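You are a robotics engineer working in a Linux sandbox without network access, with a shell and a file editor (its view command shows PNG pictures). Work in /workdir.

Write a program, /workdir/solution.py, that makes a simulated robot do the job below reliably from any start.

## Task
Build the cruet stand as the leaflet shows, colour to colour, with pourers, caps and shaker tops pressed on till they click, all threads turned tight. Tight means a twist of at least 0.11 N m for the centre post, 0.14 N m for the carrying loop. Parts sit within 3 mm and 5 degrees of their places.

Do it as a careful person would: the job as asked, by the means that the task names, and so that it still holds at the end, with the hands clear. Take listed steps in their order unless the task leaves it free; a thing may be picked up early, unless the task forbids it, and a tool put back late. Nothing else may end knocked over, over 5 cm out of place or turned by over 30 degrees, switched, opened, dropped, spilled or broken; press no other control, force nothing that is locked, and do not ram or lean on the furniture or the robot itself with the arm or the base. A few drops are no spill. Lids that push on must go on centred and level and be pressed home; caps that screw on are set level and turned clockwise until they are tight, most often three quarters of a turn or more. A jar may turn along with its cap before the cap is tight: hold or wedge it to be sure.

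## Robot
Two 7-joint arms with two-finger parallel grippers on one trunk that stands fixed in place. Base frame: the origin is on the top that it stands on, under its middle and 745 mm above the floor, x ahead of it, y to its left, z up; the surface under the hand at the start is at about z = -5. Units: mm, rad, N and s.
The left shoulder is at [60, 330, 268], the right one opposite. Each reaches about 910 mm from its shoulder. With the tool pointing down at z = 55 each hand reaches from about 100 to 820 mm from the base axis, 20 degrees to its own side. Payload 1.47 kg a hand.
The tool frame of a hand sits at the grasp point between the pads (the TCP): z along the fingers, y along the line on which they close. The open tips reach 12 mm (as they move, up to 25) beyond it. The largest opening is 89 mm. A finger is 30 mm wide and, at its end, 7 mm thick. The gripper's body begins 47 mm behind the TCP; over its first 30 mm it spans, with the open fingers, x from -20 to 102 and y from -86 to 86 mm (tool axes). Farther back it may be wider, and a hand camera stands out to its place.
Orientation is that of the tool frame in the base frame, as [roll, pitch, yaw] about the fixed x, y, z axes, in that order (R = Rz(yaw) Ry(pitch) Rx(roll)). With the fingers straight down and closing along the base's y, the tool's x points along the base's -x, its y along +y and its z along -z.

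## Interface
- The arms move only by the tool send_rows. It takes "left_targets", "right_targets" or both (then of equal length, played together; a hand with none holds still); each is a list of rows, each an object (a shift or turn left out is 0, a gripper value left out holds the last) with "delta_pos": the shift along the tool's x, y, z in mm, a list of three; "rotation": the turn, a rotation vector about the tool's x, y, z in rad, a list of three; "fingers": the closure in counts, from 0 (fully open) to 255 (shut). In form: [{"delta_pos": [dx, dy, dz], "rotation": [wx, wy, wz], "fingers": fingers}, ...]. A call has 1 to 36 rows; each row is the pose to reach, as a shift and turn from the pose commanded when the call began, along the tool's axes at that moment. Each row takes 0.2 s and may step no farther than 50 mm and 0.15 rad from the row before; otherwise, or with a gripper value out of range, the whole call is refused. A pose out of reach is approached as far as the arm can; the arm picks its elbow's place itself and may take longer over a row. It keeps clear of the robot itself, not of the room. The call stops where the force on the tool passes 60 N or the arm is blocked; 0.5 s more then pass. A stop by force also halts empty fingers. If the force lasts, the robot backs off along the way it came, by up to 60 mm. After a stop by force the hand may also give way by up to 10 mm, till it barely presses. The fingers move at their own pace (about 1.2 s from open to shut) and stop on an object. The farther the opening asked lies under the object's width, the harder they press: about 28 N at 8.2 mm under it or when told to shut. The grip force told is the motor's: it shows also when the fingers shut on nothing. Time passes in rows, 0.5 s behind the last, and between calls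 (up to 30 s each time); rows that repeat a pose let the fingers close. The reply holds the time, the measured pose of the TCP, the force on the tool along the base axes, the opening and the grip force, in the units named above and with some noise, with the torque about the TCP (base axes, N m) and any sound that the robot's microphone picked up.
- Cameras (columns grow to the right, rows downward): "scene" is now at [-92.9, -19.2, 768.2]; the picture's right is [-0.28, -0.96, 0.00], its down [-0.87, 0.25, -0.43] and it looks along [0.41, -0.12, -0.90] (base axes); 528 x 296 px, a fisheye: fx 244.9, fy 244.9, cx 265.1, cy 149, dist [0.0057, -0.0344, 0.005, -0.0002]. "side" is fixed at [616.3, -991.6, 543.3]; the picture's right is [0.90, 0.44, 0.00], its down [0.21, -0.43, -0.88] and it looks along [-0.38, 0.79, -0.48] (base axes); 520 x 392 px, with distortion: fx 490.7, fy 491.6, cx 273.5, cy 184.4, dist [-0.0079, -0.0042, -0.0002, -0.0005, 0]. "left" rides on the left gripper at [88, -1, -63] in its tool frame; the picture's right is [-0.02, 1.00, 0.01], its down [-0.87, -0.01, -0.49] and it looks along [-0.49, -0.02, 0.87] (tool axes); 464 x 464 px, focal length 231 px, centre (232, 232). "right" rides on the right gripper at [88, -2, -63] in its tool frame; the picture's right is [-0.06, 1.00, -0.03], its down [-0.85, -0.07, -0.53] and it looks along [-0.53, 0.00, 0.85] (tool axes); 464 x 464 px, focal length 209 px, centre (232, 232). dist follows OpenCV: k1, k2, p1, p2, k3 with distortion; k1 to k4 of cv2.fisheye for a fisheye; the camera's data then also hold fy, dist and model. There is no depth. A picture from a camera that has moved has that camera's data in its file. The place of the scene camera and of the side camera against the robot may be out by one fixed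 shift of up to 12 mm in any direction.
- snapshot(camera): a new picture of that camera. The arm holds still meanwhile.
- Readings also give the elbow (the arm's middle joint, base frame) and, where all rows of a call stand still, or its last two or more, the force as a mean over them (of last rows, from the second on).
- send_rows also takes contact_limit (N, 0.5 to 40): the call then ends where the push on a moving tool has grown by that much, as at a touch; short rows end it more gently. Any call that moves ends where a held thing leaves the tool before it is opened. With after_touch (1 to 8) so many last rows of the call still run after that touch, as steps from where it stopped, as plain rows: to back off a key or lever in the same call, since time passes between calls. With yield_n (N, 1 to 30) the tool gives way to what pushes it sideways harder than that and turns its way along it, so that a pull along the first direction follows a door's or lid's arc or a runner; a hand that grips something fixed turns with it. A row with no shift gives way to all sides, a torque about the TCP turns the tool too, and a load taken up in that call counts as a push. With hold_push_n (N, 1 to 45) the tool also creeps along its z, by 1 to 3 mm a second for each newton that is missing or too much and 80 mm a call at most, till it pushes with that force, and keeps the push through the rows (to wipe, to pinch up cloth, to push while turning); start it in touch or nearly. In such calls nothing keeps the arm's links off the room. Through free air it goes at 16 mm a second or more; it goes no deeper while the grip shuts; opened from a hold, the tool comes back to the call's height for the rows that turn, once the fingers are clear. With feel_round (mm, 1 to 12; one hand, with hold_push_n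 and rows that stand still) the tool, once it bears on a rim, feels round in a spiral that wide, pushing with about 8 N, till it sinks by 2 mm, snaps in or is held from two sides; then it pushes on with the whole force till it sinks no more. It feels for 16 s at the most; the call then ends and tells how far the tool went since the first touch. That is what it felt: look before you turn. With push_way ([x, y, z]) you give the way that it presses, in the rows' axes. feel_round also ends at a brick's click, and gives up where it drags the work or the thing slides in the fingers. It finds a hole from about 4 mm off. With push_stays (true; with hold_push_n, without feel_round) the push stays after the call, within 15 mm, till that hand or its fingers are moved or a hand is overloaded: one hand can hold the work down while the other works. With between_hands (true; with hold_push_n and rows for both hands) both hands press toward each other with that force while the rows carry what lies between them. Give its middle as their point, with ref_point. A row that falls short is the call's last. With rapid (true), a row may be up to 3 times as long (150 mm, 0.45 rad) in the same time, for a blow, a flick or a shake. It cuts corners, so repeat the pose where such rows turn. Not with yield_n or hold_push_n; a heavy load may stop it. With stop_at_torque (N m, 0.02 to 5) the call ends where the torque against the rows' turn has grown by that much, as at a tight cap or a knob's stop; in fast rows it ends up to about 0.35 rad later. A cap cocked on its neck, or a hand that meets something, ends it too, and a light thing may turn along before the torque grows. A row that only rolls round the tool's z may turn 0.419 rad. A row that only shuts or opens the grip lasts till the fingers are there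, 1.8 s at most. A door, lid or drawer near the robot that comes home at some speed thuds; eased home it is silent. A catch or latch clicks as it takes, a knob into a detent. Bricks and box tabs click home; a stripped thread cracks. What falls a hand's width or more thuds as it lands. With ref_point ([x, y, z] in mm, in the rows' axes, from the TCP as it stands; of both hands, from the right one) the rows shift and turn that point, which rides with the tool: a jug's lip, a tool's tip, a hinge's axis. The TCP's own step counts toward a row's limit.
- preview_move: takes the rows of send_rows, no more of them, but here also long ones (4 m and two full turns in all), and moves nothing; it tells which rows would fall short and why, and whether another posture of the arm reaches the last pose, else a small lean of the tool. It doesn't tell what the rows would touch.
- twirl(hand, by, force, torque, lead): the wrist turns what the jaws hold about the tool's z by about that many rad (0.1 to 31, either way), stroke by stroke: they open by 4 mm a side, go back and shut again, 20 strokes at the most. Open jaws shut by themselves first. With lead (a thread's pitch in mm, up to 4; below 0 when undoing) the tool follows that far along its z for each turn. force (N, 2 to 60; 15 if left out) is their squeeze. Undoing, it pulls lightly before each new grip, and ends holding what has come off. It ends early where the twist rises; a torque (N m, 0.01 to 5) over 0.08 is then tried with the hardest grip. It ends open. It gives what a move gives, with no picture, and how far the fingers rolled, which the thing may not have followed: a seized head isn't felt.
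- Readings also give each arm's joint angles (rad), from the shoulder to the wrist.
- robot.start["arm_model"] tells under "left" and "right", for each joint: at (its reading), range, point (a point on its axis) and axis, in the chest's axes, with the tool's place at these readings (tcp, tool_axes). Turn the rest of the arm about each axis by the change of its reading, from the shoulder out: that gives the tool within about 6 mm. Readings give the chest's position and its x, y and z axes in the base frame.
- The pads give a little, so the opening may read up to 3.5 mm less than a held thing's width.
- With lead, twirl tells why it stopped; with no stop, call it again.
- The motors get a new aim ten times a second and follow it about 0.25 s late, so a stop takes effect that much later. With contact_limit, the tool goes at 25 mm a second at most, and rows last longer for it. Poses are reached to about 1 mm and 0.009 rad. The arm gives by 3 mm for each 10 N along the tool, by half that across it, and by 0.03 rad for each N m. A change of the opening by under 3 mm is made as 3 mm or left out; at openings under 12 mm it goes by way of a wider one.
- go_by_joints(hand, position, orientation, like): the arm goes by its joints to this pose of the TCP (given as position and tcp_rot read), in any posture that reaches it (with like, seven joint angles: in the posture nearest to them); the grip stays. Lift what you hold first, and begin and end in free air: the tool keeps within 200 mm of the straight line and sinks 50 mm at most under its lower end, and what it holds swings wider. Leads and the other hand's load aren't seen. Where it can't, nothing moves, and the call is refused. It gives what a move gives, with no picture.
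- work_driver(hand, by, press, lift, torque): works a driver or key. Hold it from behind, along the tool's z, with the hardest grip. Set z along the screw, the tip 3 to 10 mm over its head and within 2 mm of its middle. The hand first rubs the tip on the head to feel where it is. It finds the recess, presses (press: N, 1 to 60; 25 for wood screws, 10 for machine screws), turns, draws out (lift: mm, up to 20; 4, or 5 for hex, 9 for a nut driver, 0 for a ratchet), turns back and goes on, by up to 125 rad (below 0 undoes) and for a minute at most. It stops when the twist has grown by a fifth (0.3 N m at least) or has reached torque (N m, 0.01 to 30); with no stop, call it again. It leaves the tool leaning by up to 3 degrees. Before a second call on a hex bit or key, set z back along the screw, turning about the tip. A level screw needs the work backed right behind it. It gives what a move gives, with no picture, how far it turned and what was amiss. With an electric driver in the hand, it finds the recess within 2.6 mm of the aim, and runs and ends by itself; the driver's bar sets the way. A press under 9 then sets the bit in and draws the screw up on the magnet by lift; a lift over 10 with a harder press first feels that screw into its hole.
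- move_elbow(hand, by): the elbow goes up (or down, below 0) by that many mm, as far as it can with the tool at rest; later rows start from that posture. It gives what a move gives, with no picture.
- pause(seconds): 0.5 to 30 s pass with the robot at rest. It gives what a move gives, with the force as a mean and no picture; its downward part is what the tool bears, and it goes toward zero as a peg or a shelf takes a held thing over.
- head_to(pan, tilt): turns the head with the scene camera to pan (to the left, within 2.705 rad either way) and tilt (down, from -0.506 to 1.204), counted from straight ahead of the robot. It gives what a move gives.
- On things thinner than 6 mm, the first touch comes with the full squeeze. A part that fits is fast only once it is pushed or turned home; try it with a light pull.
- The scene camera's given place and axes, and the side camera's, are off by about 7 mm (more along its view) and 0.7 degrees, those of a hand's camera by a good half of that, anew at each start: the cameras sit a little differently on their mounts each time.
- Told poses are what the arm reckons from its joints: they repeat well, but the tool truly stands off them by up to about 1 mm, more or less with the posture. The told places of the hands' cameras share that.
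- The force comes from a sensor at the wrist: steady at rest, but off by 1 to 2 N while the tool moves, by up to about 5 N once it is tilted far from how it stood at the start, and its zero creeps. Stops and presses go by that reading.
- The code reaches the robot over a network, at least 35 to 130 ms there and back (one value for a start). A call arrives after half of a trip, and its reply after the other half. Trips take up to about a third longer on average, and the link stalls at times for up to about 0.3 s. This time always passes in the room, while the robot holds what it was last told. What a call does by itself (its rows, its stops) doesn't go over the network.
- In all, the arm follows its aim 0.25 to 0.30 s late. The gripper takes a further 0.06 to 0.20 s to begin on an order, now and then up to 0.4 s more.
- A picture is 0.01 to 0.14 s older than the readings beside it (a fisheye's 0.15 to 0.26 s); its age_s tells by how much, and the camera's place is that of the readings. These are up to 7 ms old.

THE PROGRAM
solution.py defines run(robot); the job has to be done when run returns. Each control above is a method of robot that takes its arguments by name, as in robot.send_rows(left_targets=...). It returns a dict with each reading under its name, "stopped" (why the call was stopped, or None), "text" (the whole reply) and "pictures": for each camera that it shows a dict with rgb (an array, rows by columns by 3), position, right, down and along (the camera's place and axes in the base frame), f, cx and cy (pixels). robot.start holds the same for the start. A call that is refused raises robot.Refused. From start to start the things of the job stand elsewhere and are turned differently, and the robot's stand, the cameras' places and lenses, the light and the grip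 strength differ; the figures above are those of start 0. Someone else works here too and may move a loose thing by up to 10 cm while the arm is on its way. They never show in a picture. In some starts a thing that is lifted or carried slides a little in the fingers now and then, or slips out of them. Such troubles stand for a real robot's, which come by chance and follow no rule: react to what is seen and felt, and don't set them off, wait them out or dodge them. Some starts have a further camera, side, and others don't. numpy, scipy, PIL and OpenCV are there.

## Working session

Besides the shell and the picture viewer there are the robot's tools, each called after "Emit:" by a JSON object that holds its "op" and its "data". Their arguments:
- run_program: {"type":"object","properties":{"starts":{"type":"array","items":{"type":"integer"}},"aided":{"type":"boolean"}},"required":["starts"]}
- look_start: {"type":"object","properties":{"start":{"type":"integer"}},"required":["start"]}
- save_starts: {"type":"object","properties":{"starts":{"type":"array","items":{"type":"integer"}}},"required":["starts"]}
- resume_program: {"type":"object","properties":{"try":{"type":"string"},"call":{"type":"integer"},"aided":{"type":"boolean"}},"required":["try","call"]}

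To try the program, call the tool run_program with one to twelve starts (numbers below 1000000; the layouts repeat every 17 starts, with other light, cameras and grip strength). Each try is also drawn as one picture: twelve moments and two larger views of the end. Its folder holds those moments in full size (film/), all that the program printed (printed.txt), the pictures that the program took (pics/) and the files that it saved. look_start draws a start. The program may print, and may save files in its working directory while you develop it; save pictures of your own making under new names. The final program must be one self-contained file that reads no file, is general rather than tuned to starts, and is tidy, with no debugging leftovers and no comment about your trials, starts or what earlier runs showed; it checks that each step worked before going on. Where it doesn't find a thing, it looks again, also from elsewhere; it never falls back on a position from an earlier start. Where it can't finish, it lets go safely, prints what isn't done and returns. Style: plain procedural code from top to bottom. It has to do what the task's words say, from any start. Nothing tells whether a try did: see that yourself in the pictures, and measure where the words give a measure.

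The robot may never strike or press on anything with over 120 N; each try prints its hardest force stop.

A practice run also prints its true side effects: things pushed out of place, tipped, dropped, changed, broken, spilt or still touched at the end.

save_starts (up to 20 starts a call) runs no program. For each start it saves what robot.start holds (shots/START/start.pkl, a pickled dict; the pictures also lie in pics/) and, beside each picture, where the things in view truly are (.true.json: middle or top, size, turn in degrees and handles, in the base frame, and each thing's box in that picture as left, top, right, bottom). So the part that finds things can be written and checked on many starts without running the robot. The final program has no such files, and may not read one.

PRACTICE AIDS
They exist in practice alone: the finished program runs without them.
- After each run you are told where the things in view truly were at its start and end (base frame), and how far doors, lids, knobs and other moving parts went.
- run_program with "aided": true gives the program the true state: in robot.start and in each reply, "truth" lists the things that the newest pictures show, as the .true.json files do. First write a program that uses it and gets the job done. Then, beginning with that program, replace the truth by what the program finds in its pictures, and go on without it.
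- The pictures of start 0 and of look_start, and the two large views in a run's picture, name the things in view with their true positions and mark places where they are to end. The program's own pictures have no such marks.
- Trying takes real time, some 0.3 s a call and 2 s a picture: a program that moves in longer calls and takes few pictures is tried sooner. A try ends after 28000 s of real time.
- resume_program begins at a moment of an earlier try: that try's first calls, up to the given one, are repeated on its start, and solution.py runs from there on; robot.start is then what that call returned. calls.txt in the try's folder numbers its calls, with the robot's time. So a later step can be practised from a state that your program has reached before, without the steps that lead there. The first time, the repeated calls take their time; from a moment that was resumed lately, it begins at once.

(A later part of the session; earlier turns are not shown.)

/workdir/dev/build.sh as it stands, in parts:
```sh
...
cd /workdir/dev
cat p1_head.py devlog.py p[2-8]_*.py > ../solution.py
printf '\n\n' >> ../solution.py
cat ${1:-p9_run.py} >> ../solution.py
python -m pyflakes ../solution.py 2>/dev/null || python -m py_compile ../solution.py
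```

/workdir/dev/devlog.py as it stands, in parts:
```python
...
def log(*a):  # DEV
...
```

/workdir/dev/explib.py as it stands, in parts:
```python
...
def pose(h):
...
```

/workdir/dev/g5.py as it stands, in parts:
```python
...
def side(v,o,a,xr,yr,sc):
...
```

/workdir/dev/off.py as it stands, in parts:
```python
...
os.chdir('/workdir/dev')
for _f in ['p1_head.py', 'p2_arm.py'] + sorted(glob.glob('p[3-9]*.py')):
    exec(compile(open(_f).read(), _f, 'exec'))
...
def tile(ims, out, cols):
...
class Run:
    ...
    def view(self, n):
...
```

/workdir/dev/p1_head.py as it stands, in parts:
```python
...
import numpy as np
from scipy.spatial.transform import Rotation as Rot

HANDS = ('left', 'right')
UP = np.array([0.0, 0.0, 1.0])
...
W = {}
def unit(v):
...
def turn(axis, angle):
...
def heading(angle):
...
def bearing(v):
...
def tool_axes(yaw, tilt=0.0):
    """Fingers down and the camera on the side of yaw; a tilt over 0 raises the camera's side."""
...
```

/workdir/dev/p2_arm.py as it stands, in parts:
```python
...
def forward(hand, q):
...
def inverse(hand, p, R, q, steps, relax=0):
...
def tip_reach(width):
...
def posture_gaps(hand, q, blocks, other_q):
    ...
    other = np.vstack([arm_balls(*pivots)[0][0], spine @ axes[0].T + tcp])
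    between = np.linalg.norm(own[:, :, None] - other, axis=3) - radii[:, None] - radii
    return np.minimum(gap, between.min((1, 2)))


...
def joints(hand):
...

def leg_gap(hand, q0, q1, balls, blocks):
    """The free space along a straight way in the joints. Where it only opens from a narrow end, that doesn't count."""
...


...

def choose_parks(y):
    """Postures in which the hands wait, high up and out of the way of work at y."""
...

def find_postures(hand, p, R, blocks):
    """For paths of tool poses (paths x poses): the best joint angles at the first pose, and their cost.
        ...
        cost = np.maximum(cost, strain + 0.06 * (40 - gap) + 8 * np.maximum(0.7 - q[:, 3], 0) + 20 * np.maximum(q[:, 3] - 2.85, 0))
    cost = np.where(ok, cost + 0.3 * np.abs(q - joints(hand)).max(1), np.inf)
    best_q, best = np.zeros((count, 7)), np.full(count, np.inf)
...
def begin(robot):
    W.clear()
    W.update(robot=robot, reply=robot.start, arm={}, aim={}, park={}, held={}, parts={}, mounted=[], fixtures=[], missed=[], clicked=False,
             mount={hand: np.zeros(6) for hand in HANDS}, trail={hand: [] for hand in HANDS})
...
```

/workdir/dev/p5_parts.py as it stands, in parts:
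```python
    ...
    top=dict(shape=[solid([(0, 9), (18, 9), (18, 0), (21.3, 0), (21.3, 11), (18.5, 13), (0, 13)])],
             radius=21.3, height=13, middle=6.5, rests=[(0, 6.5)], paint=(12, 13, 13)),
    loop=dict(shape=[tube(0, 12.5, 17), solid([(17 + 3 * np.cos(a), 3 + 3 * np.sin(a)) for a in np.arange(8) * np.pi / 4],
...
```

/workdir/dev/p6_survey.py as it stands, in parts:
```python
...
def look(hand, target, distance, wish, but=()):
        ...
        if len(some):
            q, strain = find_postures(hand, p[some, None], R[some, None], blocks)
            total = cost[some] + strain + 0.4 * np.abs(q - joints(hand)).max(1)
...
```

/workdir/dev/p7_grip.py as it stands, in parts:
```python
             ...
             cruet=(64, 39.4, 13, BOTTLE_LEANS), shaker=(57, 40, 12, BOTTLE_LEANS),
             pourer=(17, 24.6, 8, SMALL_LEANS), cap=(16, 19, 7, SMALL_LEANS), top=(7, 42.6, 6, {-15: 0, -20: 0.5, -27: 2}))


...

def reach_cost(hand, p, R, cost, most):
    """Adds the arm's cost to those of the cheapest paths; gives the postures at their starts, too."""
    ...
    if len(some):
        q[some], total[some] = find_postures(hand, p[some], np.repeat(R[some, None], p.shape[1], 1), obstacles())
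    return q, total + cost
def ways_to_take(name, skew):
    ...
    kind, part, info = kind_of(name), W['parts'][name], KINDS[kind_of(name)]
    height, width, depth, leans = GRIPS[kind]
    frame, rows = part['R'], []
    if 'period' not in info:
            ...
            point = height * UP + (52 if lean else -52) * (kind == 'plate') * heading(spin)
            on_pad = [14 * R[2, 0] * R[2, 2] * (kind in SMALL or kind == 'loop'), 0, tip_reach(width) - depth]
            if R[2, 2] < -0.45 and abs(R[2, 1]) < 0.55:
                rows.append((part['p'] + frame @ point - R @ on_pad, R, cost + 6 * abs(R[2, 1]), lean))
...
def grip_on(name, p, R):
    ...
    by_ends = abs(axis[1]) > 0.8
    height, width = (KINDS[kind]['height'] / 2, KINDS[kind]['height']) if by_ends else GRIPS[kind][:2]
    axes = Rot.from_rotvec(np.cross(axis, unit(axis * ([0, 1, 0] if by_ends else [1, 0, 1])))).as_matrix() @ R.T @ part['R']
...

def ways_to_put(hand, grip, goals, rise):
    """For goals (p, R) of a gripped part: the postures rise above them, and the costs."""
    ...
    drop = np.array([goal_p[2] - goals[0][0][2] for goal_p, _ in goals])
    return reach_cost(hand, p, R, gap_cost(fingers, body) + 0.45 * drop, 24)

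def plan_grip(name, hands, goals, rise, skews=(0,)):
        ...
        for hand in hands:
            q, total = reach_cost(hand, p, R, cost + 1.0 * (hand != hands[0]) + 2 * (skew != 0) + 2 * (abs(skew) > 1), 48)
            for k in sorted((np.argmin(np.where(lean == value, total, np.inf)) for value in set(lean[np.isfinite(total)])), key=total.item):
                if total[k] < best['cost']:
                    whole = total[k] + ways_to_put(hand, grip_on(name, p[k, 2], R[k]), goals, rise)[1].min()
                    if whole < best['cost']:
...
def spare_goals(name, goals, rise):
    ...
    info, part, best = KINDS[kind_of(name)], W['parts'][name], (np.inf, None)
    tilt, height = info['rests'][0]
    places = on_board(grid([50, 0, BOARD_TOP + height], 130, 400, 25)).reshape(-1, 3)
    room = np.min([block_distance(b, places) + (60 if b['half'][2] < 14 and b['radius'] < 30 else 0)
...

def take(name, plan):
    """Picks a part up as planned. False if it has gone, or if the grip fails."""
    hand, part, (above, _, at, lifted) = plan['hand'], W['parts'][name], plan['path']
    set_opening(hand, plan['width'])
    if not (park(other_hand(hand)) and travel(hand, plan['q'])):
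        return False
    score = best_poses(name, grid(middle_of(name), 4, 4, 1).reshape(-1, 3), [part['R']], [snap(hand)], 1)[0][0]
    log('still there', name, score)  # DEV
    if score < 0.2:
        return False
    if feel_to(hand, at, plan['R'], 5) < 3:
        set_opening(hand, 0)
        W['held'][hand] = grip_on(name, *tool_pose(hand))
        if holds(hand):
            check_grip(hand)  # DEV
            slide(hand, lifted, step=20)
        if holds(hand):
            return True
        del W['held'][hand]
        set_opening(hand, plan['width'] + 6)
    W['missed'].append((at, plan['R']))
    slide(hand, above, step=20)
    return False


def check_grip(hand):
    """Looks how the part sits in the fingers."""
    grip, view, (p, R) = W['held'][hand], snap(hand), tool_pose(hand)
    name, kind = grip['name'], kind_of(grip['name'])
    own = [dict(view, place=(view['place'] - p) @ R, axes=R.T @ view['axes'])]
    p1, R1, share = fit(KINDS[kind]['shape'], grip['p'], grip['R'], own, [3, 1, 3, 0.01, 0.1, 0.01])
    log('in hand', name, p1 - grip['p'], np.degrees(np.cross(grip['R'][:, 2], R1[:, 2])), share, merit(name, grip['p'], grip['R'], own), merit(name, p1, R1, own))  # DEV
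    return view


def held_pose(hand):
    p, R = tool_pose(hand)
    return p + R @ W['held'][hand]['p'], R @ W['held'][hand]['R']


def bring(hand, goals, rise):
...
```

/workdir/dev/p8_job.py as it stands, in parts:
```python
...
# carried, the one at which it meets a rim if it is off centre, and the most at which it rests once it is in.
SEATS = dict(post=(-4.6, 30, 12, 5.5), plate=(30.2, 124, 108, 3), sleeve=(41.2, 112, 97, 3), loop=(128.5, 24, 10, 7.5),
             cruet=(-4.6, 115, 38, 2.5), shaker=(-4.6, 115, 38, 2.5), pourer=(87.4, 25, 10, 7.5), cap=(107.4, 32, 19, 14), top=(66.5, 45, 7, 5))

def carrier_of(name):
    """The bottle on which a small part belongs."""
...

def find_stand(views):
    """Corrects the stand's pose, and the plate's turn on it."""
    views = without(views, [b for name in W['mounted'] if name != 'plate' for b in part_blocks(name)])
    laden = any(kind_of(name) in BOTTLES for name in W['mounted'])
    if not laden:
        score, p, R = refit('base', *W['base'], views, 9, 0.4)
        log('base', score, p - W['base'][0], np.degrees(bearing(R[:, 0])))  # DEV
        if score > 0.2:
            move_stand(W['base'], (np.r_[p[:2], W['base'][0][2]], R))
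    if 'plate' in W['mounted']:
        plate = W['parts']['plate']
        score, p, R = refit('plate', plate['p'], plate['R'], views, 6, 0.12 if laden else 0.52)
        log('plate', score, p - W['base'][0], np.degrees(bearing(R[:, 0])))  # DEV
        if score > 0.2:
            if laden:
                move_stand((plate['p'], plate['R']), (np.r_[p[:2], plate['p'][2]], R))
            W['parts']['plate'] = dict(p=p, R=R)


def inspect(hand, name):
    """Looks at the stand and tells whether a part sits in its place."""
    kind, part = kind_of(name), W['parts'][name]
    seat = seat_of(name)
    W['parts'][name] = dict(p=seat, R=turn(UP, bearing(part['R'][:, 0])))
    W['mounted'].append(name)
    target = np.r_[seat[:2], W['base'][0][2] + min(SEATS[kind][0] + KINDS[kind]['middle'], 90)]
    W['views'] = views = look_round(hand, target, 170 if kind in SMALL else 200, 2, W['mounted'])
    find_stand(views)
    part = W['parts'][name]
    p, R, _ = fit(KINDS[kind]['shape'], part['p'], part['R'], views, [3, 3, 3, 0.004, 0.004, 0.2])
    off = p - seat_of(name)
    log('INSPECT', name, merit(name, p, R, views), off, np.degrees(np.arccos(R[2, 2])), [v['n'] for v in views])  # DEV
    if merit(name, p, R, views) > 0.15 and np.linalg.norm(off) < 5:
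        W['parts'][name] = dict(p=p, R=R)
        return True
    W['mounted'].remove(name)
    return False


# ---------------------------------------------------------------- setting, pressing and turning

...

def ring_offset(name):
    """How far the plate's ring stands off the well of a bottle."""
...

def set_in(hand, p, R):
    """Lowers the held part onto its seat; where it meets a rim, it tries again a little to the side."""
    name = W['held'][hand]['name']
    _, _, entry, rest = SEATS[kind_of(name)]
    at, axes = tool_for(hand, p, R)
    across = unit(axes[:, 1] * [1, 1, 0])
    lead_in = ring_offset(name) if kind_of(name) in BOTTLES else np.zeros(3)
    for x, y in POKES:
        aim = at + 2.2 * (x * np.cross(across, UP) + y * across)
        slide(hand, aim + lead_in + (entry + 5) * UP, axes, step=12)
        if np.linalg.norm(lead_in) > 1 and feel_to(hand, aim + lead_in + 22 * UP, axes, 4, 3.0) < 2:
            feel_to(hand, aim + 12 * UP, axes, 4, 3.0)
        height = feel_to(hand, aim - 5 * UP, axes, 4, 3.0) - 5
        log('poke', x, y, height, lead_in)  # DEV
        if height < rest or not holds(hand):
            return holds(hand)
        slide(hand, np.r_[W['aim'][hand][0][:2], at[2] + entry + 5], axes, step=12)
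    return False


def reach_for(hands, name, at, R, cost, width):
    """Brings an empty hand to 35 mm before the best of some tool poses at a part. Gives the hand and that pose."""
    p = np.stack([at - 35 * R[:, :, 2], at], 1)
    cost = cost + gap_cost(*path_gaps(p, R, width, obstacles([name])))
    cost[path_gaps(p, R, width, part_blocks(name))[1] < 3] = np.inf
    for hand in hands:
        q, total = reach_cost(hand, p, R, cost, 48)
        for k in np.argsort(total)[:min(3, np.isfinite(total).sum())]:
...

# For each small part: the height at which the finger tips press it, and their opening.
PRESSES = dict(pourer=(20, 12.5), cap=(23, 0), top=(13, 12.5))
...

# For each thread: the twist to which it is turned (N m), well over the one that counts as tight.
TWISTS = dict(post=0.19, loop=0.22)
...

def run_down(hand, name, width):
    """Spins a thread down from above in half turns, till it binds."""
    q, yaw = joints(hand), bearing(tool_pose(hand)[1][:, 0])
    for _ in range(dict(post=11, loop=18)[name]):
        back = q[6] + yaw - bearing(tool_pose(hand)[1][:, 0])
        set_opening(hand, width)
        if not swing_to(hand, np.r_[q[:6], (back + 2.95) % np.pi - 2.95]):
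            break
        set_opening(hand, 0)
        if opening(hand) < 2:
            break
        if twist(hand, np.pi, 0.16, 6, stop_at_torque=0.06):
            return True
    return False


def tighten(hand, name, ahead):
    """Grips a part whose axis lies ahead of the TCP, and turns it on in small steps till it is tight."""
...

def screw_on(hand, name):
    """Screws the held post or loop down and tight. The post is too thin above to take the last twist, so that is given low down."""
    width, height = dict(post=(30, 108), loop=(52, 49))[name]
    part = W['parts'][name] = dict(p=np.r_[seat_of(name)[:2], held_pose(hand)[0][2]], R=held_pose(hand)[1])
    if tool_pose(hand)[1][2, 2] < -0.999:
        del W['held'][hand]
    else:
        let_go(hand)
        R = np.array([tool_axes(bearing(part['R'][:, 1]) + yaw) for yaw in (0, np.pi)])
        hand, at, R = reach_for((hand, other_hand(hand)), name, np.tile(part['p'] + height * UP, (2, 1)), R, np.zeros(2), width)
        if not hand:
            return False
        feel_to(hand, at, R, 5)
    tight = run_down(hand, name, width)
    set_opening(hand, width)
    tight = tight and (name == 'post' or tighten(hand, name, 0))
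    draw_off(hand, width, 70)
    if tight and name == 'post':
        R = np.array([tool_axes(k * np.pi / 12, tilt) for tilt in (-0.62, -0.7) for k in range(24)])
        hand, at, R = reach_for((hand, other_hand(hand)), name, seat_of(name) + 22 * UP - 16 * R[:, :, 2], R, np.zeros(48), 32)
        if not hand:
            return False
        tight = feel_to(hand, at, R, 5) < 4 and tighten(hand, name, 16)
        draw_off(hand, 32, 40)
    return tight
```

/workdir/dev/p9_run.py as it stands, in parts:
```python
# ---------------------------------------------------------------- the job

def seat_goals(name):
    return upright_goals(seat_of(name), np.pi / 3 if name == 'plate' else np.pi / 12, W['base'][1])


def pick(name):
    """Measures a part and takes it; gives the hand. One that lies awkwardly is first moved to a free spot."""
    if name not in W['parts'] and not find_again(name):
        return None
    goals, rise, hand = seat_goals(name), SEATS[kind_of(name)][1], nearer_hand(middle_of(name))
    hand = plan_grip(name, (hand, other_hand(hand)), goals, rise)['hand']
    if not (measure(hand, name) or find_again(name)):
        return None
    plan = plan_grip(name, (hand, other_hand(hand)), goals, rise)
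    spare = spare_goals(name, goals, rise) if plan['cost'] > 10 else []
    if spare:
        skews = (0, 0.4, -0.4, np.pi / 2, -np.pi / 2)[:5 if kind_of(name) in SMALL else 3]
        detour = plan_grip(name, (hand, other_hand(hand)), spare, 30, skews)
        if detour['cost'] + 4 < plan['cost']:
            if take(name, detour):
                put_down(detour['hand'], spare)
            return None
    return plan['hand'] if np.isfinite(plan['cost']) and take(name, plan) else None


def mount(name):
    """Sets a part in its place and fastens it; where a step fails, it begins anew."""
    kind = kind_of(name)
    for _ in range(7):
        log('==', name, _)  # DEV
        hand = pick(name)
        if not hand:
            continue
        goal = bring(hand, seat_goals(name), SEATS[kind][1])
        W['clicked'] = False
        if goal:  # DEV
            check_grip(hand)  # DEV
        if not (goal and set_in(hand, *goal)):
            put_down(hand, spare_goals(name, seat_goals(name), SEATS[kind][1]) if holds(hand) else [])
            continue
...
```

```bash
cd /workdir/dev && cp -r /workdir/dev /tmp/dev_bak_023 2>/dev/null; python - <<'EOF'
def sub(f, pairs):
    s=open(f).read()
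    for a,b in pairs:
        if isinstance(a,tuple):
            i=s.index(a[0]); j=s.index(a[1],i) if a[1] else len(s); s=s[:i]+b+s[j:]
        else:
            assert s.count(a)==1,(f,a,s.count(a)); s=s.replace(a,b)
    open(f,'w').write(s)
open('ed.py','w').write('''def sub(f, pairs):
    s=open(f).read()
    for a,b in pairs:
        if isinstance(a,tuple):
            i=s.index(a[0]); j=s.index(a[1],i) if a[1] else len(s); s=s[:i]+b+s[j:]
        else:
            assert s.count(a)==1,(f,a,s.count(a)); s=s.replace(a,b)
    open(f,'w').write(s)
''')
sub('p1_head.py',[("from scipy.spatial","from scipy.sparse.csgraph import dijkstra\nfrom scipy.spatial")])
sub('p2_arm.py',[
("    between = np.linalg.norm(own[:, :, None] - other, axis=3) - radii[:, None] - radii\n","    between = np.linalg.norm(own[:, :, None] - other, axis=3) - np.r_[radii[:-5], spine_radii + 20][:, None] - radii\n"),
(('def leg_gap','def choose_parks'),'''def clearance(hand, q, balls, blocks):
    """The free space of an arm and its hand in each of some postures."""
    tcp, axes = forward(hand, q)[:2]
    gap = np.minimum(tool_gaps(tcp, axes, balls, blocks).min(1), 15 + posture_gaps(hand, q, blocks, joints(other_hand(hand))))
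    return np.where(foot_gaps(hand, tcp, axes) < -2, -40, gap)


def leg_cost(hand, q0, q1, balls, blocks, first, last):
    """What a straight way in the joints costs beyond its time. On a route's first and last leg, a gap may open from a narrow end."""
    q = np.linspace(q0, q1, int(np.abs(q1 - q0).max() / 0.04) + 4)
    gap, opened = clearance(hand, q, balls, blocks), 2.0 * np.arange(len(q)) - 4
    least = np.where(first & (gap > gap[0] + opened) | last & (gap > gap[-1] + opened[::-1]), 40, gap).min()
    tcp = forward(hand, q)[0]
    # A part is carried low where that can be done.
    height = np.maximum(tcp[:, 2] - (200 if hand in W['held'] else 460), 0).sum()
    return np.inf if least < 5 else 0.4 * max(22 - least, 0) + 3e-4 * height + 0.002 * np.linalg.norm(np.diff(tcp, axis=0), axis=1).sum()


def raised(hand, q):
    """Postures with the tool higher up or drawn back, as far as the arm can follow."""
    tcp, axes = forward(hand, q)[:2]
    found = []
    for way, steps in ((UP, (70, 140, 210)), (-axes[0, :, 2], (50, 110))):
        via = q
        for step in steps:
            via, ok = inverse(hand, tcp + step * way, axes, via, 8)
            if not ok[0] or tcp[0, 2] + step > 470:
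                break
            found.append(via[0])
    return found


def midway(hand, q0, q1):
    """Postures between two others, with the tool at several heights on an arc round the arm's foot."""
    foot, found = W['arm'][hand]['point'][0] * [1, 1, 0], []
    ends = forward(hand, np.array([q0, q1]))[0] - foot
    for t in (0.3, 0.5, 0.7):
        seed = q0 + t * (q1 - q0)
        axes = forward(hand, seed)[1][0]
        radius = max(np.hypot(ends[:, 0], ends[:, 1]) @ [1 - t, t], 290)
        place = foot + radius * heading(np.clip(bearing(ends.T) @ [1 - t, t], -1.1, 1.1))
        upright = Rot.align_vectors([-UP], [axes[:, 2]])[0].as_matrix() @ axes
        places = place + np.tile([180, 260, 380], 2)[:, None] * UP
        q, ok = inverse(hand, places, np.repeat([axes, upright], 3, 0), np.tile(seed, (6, 1)), 14)
        found += list(q[ok])
    return found


def swing_to(hand, q):
    """One straight way in the joints, in pieces short enough for the robot to take it as it is."""
    way = np.linspace(joints(hand), q, 21)
    tcp, axes = forward(hand, way)[:2]
    bulge = np.linalg.norm(tcp - np.linspace(tcp[0], tcp[-1], 21), axis=1).max()
    tips_load = hand in W['held'] and (axes[:, 2] @ axes[0, 2]).min() < np.cos(0.65)
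    if bulge > 150 or tips_load or tcp[:, 2].min() < min(tcp[0, 2], tcp[-1, 2]) - 35:
        return swing_to(hand, way[10]) and swing_to(hand, q)
    try:
        reply = W['robot'].go_by_joints(hand=hand, position=tcp[-1].tolist(), like=q.tolist(),
                                        orientation=Rot.from_matrix(axes[-1]).as_euler('xyz').tolist())
    except W['robot'].Refused:
        log('refused', hand, q, joints(hand), _sys.exc_info()[1])  # DEV
        return False
    W['trail'][hand] = [way[0]] + W['trail'][hand][:5]
    return not take_reply(hand, reply, (tcp[-1], axes[-1]))['stopped']


def travel(hand, q):
    """Takes the arm to a posture on the cheapest route that keeps it, and what it holds, clear of all else."""
    blocks, q0 = obstacles(), joints(hand)
    balls = np.vstack([hand_balls(opening(hand)), held_balls(hand)])
    rest = np.r_[W['park'][hand][:6], (q0[6] + q[6]) / 2]
    vias = np.array(raised(hand, q0) + raised(hand, q) + midway(hand, q0, q) + W['trail'][hand] + [rest])
    nodes = np.vstack([q0, q, vias[clearance(hand, vias, balls, blocks) > 5]])
    time = np.abs(nodes[:, None] - nodes).max(2) + 0.7
    extra = np.full(time.shape, np.nan)
    for _ in range(120):
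        # A leg is only checked once it lies on the best route so far.
        before, route = dijkstra(time + np.where(np.isnan(extra), 1.5, extra), indices=0, return_predecessors=True)[1], [1]
        while before[route[0]] >= 0:
            route.insert(0, before[route[0]])
        if route[0] != 0:
            break
        unchecked = [(a, b) for a, b in zip(route, route[1:]) if np.isnan(extra[a, b])]
        if not unchecked:
            return all(swing_to(hand, nodes[k]) for k in route[1:])
        a, b = unchecked[0] if unchecked[-1][1] != 1 else unchecked[-1]
        extra[a, b] = extra[b, a] = leg_cost(hand, nodes[a], nodes[b], balls, blocks, a == 0, b == 1)
    log('no route', hand, q0, q)  # DEV
    return False


'''),
("def find_postures(hand, p, R, blocks):","def find_postures(hand, p, R, blocks, coming_from):"),
("0.3 * np.abs(q - joints(hand)).max(1), np.inf)","0.3 * (np.abs(q - coming_from) * [1, 1, 1, 1, 2, 2, 1]).max(1), np.inf)"),
("parts={}, mounted=[], fixtures","parts={}, mounted=[], done=[], fixtures"),
])
sub('p6_survey.py',[("R[some, None], blocks)","R[some, None], blocks, joints(hand))")])
sub('p5_parts.py',[("rests=[(0, 6.5)], paint=(12, 13, 13))","rests=[(0, 6.5), (LYING, 21.3), (OVER, 6.5)], paint=(12, 13, 13))")])
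sub('p7_grip.py',[
("top=(7, 42.6, 6, {-15: 0, -20: 0.5, -27: 2}))\n","""top=(7, 42.6, 6, {-15: 0, -20: 0.5, -27: 2, -45: 6}))
RING_GRIP = (36.5, 40, 9, {0: 0, -20: 1})


def grip_for(name):
    \"\"\"A loop that stands is taken by its ring, as the ground leaves no room beside its hub.\"\"\"
    return RING_GRIP if name == 'loop' and W['parts'][name]['R'][2, 2] > 0.7 else GRIPS[kind_of(name)]
"""),
("def reach_cost(hand, p, R, cost, most):","def reach_cost(hand, p, R, cost, most, coming_from):"),
("p.shape[1], 1), obstacles())","p.shape[1], 1), obstacles(), coming_from)"),
("    height, width, depth, leans = GRIPS[kind]\n","    height, width, depth, leans = grip_for(name)\n"),
("""            on_pad = [14 * R[2, 0] * R[2, 2] * (kind in SMALL or kind == 'loop'), 0, tip_reach(width) - depth]
""","""            # A small part is held by the pads' lower corners, and the loop's hub so that they miss its ring.
            aside = -11.5 if kind == 'loop' and lean < -30 else 14 * R[2, 0] * R[2, 2] * (kind in SMALL)
            on_pad = [aside, 0, tip_reach(width) - depth]
"""),
("if by_ends else GRIPS[kind][:2]","if by_ends else grip_for(name)[:2]"),
("def ways_to_put(hand, grip, goals, rise):","def ways_to_put(hand, grip, goals, rise, coming_from):"),
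("+ 0.45 * drop, 24)","+ 0.45 * drop, 24, coming_from)"),
("2 * (abs(skew) > 1), 48)","2 * (abs(skew) > 1), 48, joints(hand))"),
("R[k]), goals, rise)[1].min()","R[k]), goals, rise, q[k])[1].min()"),
("""    tilt, height = info['rests'][0]
""","""    tilt, height = info['rests'][int(kind_of(name) == 'top' and part['R'][2, 2] < -0.7)]
"""),
(('def take(name, plan)',None),'''def take(name, plan):
    """Picks a part up as planned. False if it has gone, or if the grip fails."""
    hand, part, (above, _, at, lifted) = plan['hand'], W['parts'][name], plan['path']
    set_opening(hand, plan['width'])
    W['missed'].append((at, plan['R']))
    if not (park(other_hand(hand)) and travel(hand, plan['q'])):
        return False
    score = match(kind_of(name), grid(middle_of(name), 4, 4, 1).reshape(-1, 3), part['R'], [snap(hand)]).max()
    log('still there', name, score)  # DEV
    if score < 0.22:
        return False
    # The plate's rings are so thin that the tips go down till they touch what it rests on.
    deeper = max(at[2] - tip_reach(plan['width']) - part['p'][2] + 4, 0) if name == 'plate' else 0
    if feel_to(hand, at - deeper * UP, plan['R'], 5) < 3 + deeper:
        set_opening(hand, 0)
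        W['held'][hand] = grip_on(name, *tool_pose(hand))
        if holds(hand):
            slide(hand, lifted, step=20)
        if holds(hand):
            W['missed'].pop()
            return True
        log('NOTE grip failed', opening(hand))  # DEV
        del W['held'][hand]
        set_opening(hand, plan['width'] + 6)
    else:  # DEV
        log('NOTE blocked', np.linalg.norm(tool_pose(hand)[0] - at))  # DEV
    slide(hand, above + max(tool_pose(hand)[0][2] - at[2], 0) * UP, step=20)
    return False


def check_grip(hand):
    """Looks whether the held part has slid down in the fingers, and allows for that."""
    grip, view, (p, R) = W['held'][hand], snap(hand), tool_pose(hand)
    kind = kind_of(grip['name'])
    middle = grip['p'] + KINDS[kind]['middle'] * grip['R'][:, 2]
    # How far off the part is hardly shows, so that is left free.
    down, ray = unit(-R[2] * [1, 0, 1]), unit(middle - CAMERA_AT)
    shifts = grid([3, 0, 0], 7, 8, 0.5).reshape(-1, 3)[:, :2]
    scores = match(kind, middle + shifts @ [down, ray], grip['R'], [dict(view, place=(view['place'] - p) @ R, axes=R.T @ view['axes'])])
    slid = shifts[np.argmax(scores - 0.002 * (shifts ** 2).sum(1)), 0]
    log('in hand', grip['name'], slid, scores.max())  # DEV
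    if slid > 2 and abs(down @ ray) < 0.92:
        grip['p'] = grip['p'] + slid * down


def held_pose(hand):
    p, R = tool_pose(hand)
    return p + R @ W['held'][hand]['p'], R @ W['held'][hand]['R']


def bring(hand, goals, rise):
    """Carries the held part to rise above the best of the goals. Gives that goal, or None."""
    q, cost = ways_to_put(hand, W['held'][hand], goals, rise, joints(hand))
    for k in np.argsort(cost)[:4]:
        if np.isfinite(cost[k]) and holds(hand) and travel(hand, q[k]) and holds(hand):
            return goals[k]
    return None


def tool_for(hand, p, R):
    """The tool's pose that puts the held part in a pose."""
    axes = R @ W['held'][hand]['R'].T
    return p - axes @ W['held'][hand]['p'], axes


def draw_off(hand, width, way):
    set_opening(hand, width)
    p, R = W['aim'][hand]
    slide(hand, p - way * R[:, 2], step=20)


def let_go(hand):
    """Opens the fingers a little and draws them off the part."""
    p, R = held_pose(hand)
    grip = W['held'].pop(hand)
    W['parts'][grip['name']] = dict(p=p, R=R)
    draw_off(hand, grip['width'] + 8, way_back(kind_of(grip['name'])))


def put_down(hand, goals):
    """Sets the held part down at the best of the goals, or else under the hand. One that has slipped out is noted as lost."""
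    goal = bring(hand, goals, 30) if goals and holds(hand) else None
    if holds(hand):
        p, R = tool_for(hand, *goal) if goal else (ground(tool_pose(hand)[0]), tool_pose(hand)[1])
        feel_to(hand, p - UP, R, 4, 3.0)
        let_go(hand)
    else:
        p, R = held_pose(hand)
        W['parts'][W['held'].pop(hand)['name']] = dict(p=ground(p), R=np.eye(3), lost=True)
''')])
sub('p8_job.py',[
(('SEATS = dict','def carrier_of'),'''SEATS = dict(post=(-4.6, 30, 12, 8), plate=(30.2, 124, 108, 9), sleeve=(41.2, 114, 97, 9), loop=(128.5, 26, 10, 7.8),
             cruet=(-4.6, 115, 38, 2.5), shaker=(-4.6, 115, 38, 2.5), pourer=(87.4, 28, 14, 9), cap=(107.4, 34, 19, 14), top=(66.5, 45, 7, 5.5))


'''),
(('def find_stand','# ---------------------------------------------------------------- setting'),'''def find_stand(views):
    """Corrects the stand's pose, and the plate's turn on it."""
    views = without(views, [b for name in W['mounted'] if name != 'plate' for b in part_blocks(name)])
    laden = any(kind_of(name) in BOTTLES for name in W['mounted'])
    if not laden:
        score, p, R = refit('base', *W['base'], views, 9, 0.4)
        if score < 0.4:
            _, rough_p, rough_R = find_base(views)
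            score, p, R = max((score, p, R), refit('base', np.r_[rough_p[:2], p[2]], rough_R, views, 9, 0.2), key=lambda f: f[0])
        log('base', score, p - W['base'][0], np.degrees(bearing(R[:, 0])))  # DEV
        if score > 0.25:
            move_stand(W['base'], (np.r_[p[:2], W['base'][0][2]], R))
    if 'plate' in W['mounted']:
        plate = W['parts']['plate']
        score, p, R = refit('plate', plate['p'], plate['R'], views, 6, 0.12 if laden else 0.52)
        if score < 0.3:
            score, p, R = max((score, p, R), refit('plate', plate['p'], plate['R'], views, 24, 0.4), key=lambda f: f[0])
        log('plate', score, p - W['base'][0], np.degrees(bearing(R[:, 0])))  # DEV
        if score > 0.25:
            if laden:
                move_stand((plate['p'], plate['R']), (np.r_[p[:2], plate['p'][2]], R))
            W['parts']['plate'] = dict(p=p, R=R)


def look_at_stand(hand, name):
    """Two views of a part's seat, by which the stand's pose is corrected."""
    kind = kind_of(name)
    target = np.r_[seat_of(name)[:2], W['base'][0][2] + min(SEATS[kind][0] + KINDS[kind]['middle'], 90)]
    in_line = [other for other in W['mounted'] if np.linalg.norm((seat_of(other) - target)[:2]) < 10]
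    views = look_round(hand, target, 170 if kind in SMALL else 200, 2, in_line)
    find_stand(views)
    return views


def inspect(hand, name):
    """Tells whether a mounted part sits in its place. One that doesn't, at a second look either, no longer counts as mounted."""
    kind = kind_of(name)
    for eye in (hand, other_hand(hand)):
        views = look_at_stand(eye, name)
        _, p, R = refit(name, seat_of(name), turn(UP, bearing(W['parts'][name]['R'][:, 0])), views, 3, 1.6 * (name == 'loop'))
        p, R, _ = fit(KINDS[kind]['shape'], p, R, views, [3, 3, 3, 0.004, 0.004, 0.2])
        score, off = outline_merit(kind, p, R, views), p - seat_of(name)
        log('INSPECT', name, score, off, np.degrees(np.arccos(R[2, 2])), [v['n'] for v in views])  # DEV
        if score > 0.22 and np.hypot(*off[:2]) < 4 and abs(off[2]) < (7 if name in TWISTS else 3.6):
            W['parts'][name] = dict(p=p, R=R)
            return True
    W['mounted'].remove(name)
    W['done'] = [other for other in W['done'] if other != name]
    return False


'''),
(('POKES = ','def ring_offset'),'''# Where a part is tried in turn, in steps from its seat along the pads and across them.
POKES = [(0, 0), (-1, 0), (1, 0), (0, 1), (0, -1), (-2, 0), (2, 0), (-1, -1), (1, 1), (-1, 1), (1, -1), (-3, 0), (3, 0)]


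'''),
(('def set_in','def reach_for'),'''def set_in(hand, p, R):
    """Lowers the held part onto its seat; where it meets a rim, it tries again a little to the side."""
    name = W['held'][hand]['name']
    _, rise, entry, rest = SEATS[kind_of(name)]
    at, axes = tool_for(hand, p, R)
    across = unit(axes[:, 1] * [1, 1, 0])
    lead_in, pokes = (ring_offset(name), POKES[:5] + POKES[:1]) if kind_of(name) in BOTTLES else (np.zeros(3), POKES)
    for k, (x, y) in enumerate(pokes):
        aim = at + 2.2 * (x * np.cross(across, UP) + y * across)
        slide(hand, np.r_[(aim + lead_in)[:2], W['aim'][hand][0][2]], axes)
        if np.linalg.norm(lead_in) > 1 and feel_to(hand, aim + lead_in + 22 * UP, axes, 4, 4.0) < 2:
            feel_to(hand, aim + 12 * UP, axes, 4, 3.0)
        height = feel_to(hand, aim - 6 * UP, axes, 4, 3.0) - 6
        log('poke', x, y, height, lead_in)  # DEV
        # A bottle that rests a little high wherever it is tried has slid in the fingers.
        if not holds(hand) or -5 < height < (9 if k and not (x or y) else rest):
            return holds(hand)
        if not -5 < height < entry + 10:
            break
        slide(hand, np.r_[W['aim'][hand][0][:2], at[2] + max(height, entry) + 5], axes, step=12)
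    slide(hand, np.r_[W['aim'][hand][0][:2], at[2] + max(height + 5, rise)], axes, step=12)
    return False


'''),
("reach_cost(hand, p, R, cost, 48)","reach_cost(hand, p, R, cost, 48, joints(hand))"),
(('# For each small part: the height at which the finger','# For each thread'),'''# For each small part: the height at which the finger tips press it, and their opening as they come down.
PRESSES = dict(pourer=(20, 13), cap=(23, 0), top=(13, 0))


def push_home(hand, most, lowest):
    """Pushes down, harder and harder and giving way to the side, till a click is heard or the tool gets too low."""
    idle = force(hand)
    for _ in range(24):
        push = force(hand) - idle
        if W['clicked'] or push[2] > most or tool_pose(hand)[0][2] < lowest:
            break
        if slide(hand, W['aim'][hand][0] + np.clip(0.25 * push, -1.5, 1.5) * [1, 1, 0] - 2 * UP, step=4)['stopped']:
            break


def press_on(hand, name):
    """Presses a part home. Where the grip can't give enough force, the finger tips press on its middle."""
    if hand in W['held']:
        push_home(hand, 46, (tool_pose(hand)[0] + seat_of(name) - held_pose(hand)[0])[2] - 2.5)
        let_go(hand)
    if W['clicked']:
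        return True
    height, width = PRESSES[kind_of(name)]
    tilts = np.repeat([0, -0.12, -0.25], 24)
    R = np.array([tool_axes(k * np.pi / 12, tilt) for k, tilt in enumerate(tilts)])
    at = seat_of(name) + height * UP - tip_reach(width) * R[:, :, 2] - 10 * (tilts < 0)[:, None] * R[:, :, 0]
    hand, at, R = reach_for((hand, other_hand(hand)), name, at, R, -12 * tilts, width)
    if not hand:
        return False
    if 0.5 < feel_to(hand, at - 5 * UP, R, 4, 3.0) < 20:
        log('press touch', tool_pose(hand)[0] - at)  # DEV
        set_opening(hand, 0)
        push_home(hand, 50, at[2] - 5)
    set_opening(hand, 1.7 * width)
    slide(hand, W['aim'][hand][0] + 55 * UP, R, step=15)
    return W['clicked']


'''),
(('def run_down','def tighten'),'''def run_down(hand, name, width):
    """Spins a thread down from above, with a new grip after each half turn, till it binds."""
    for _ in range(dict(post=11, loop=18)[name]):
        set_opening(hand, width)
        p, R = tool_pose(hand)
        yaw = bearing(R[:, 0]) + np.linspace(0, np.pi * (joints(hand)[6] > 0.4), 3)
        poses = [(np.r_[W['parts'][name]['p'][:2], p[2]], tool_axes(angle)) for angle in yaw]
        take_reply(hand, W['robot'].send_rows(**{hand + '_targets': rows_along(hand, poses, 10, 0.3)}, rapid=True), poses[-1])
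        set_opening(hand, 0)
        if opening(hand) < 2:
            break
        if twist(hand, min(2.75 - joints(hand)[6], np.pi), 0.16, 6, stop_at_torque=0.06):
            return True
    return False


'''),
(('def screw_on',None),'''def screw_on(hand, name):
    """Screws the post or the loop down and tight. The post is too thin above to take the last twist, so that is given low down."""
    width, height = dict(post=(30, 108), loop=(52, 49))[name]
    part = W['parts'][name]
    if name == 'post' and hand in W['held'] and tool_pose(hand)[1][2, 2] < -0.999:
        del W['held'][hand]
    else:
        if hand in W['held']:
            let_go(hand)
            W['parts'][name] = part
        yaws = bearing(part['R'][:, 1]) + np.arange(0, 6.28, KINDS[name].get('period', np.pi / 4))
        R = np.array([tool_axes(yaw) for yaw in yaws])
        hand, at, R = reach_for((hand, other_hand(hand)), name, np.tile(part['p'] + height * UP, (len(R), 1)), R, 0 * yaws, width)
        if not hand:
            return False
        if feel_to(hand, at, R, 5) > 4:
            draw_off(hand, width, 70)
            return False
    tight = run_down(hand, name, width)
    set_opening(hand, width)
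    tight = tight and (name == 'post' or tighten(hand, name, 0))
    draw_off(hand, width, 70)
    if tight and name == 'post':
        R = np.array([tool_axes(k * np.pi / 12, tilt) for tilt in (-0.62, -0.7) for k in range(24)])
        hand, at, R = reach_for((hand, other_hand(hand)), name, seat_of(name) + 22 * UP - 16 * R[:, :, 2], R, np.zeros(48), 32)
        if not hand:
            return False
        tight = feel_to(hand, at, R, 5) < 4 and tighten(hand, name, 16)
        draw_off(hand, 32, 40)
    return tight
''')])
open('p9_run.py','w').write('''# ---------------------------------------------------------------- the job

def seat_goals(name):
    return upright_goals(seat_of(name), np.pi / 3 if name == 'plate' else np.pi / 12, W['base'][1])


def pick(name):
    """Measures a part and takes it; gives the hand. One that lies awkwardly is only moved to a free spot."""
    goals, rise = seat_goals(name), SEATS[kind_of(name)][1]
    hand = name in W['parts'] and 'lost' not in W['parts'][name] and nearer_hand(middle_of(name))
    hand = hand and plan_grip(name, (hand, other_hand(hand)), goals, rise)['hand']
    if not (hand and measure(hand, name)):
        if not find_again(name):
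            return None
        hand = nearer_hand(middle_of(name))
    plan = plan_grip(name, (hand, other_hand(hand)), goals, rise)
    spare = spare_goals(name, goals, rise) if plan['cost'] > 10 else []
    if spare:
        skews = (0, 0.4, -0.4, np.pi / 2, -np.pi / 2) if kind_of(name) in ('pourer', 'cap') else (0,)
        detour = plan_grip(name, (hand, other_hand(hand)), spare, 30, skews)
        if detour['cost'] + 4 < plan['cost']:
            if take(name, detour):
                put_down(detour['hand'], spare)
            return None
    return plan['hand'] if np.isfinite(plan['cost']) and take(name, plan) else None


def place(hand, name):
    """Sets the held part on its seat and keeps hold of it. If it doesn't go there, it is laid aside."""
    goals, rise = seat_goals(name), SEATS[kind_of(name)][1]
    goal = bring(hand, goals, rise)
    if goal:
        check_grip(hand)
    if goal and set_in(hand, *goal):
        p, R = held_pose(hand)
        W['parts'][name] = dict(p=np.r_[seat_of(name)[:2], p[2]], R=R)
        W['mounted'].append(name)
        return True
    put_down(hand, spare_goals(name, goals, rise) if holds(hand) else [])
    if goal:
        look_at_stand(hand, name)
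    return False


def mount(name):
    """One try at a part: sets it in its place unless it is there, fastens it, and looks at the outcome."""
    kind, hand = kind_of(name), nearer_hand(W['base'][0])
    W['clicked'] = False
    if name not in W['mounted']:
        hand = pick(name)
        if not (hand and place(hand, name)):
            return
    fast = True
    if name in TWISTS:
        fast = screw_on(hand, name)
    elif kind in SMALL:
        fast = press_on(hand, name)
    elif hand in W['held']:
        let_go(hand)
    if inspect(hand, name) and fast:
        W['done'].append(name)


def needed_for(name):
    """The parts that have to be done before a part can go on."""
    if kind_of(name) == 'cap':
        return [colour_of(name) + ' pourer']
    return [carrier_of(name)] if kind_of(name) in SMALL else PARTS[:min(PARTS.index(name), 4)]


def run(robot):
    begin(robot)
    if survey():
        for name in PARTS:
            for _ in range(8):
                if name not in W['done'] and all(other in W['done'] for other in needed_for(name)):
                    log('==', name, _)  # DEV
                    mount(name)
    for hand in HANDS:
        park(hand)
    undone = [name for name in PARTS if name not in W['done']]
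    print('Not done: ' + ', '.join(undone) if undone else 'The cruet stand is built.')
''')
EOF
./build.sh; python - <<'EOF'
import re,glob
import numpy as np
# does the tool lunge when the fingers open under a push?
out=[]
for d in sorted(glob.glob('/workdir/runs/023_*')):
    prev=None
    for l in open(d+'/log.txt'):
        m=re.search(r'\. \w+ \[(.*?)\].* F \[(.*?)\].* w (\S+)',l)
        if m:
            p,F=(np.array(m[i].split(),float) for i in (1,2)); w=float(m[3])
            if prev and prev[1][2]>18 and w>prev[2]+5: out.append((round(p[2]-prev[0][2],1),round(F[2])))
            prev=(p,F,w)
print([(float(a),b) for a,b in out])
EOF
```

```text
[(0.1, 0), (0.0, -1), (1.0, 0), (0.9, 1), (0.2, 0), (0.2, 0), (0.5, 0), (0.2, 0), (0.2, 0), (0.7, 0), (0.8, 0), (1.0, 0), (0.7, 0), (0.4, 0), (0.1, 0), (0.5, 0), (0.6, 0), (0.9, 0), (0.5, 0), (0.4, 2), (0.4, 1), (0.6, 0), (-0.1, -3), (0.4, 0), (0.0, 0), (0.1, 1), (-0.1, 0), (1.2, 0), (1.1, 0), (1.3, 0), (1.0, 0), (0.8, 1), (0.4, 1), (-0.3, 1), (0.1, 0)]
```

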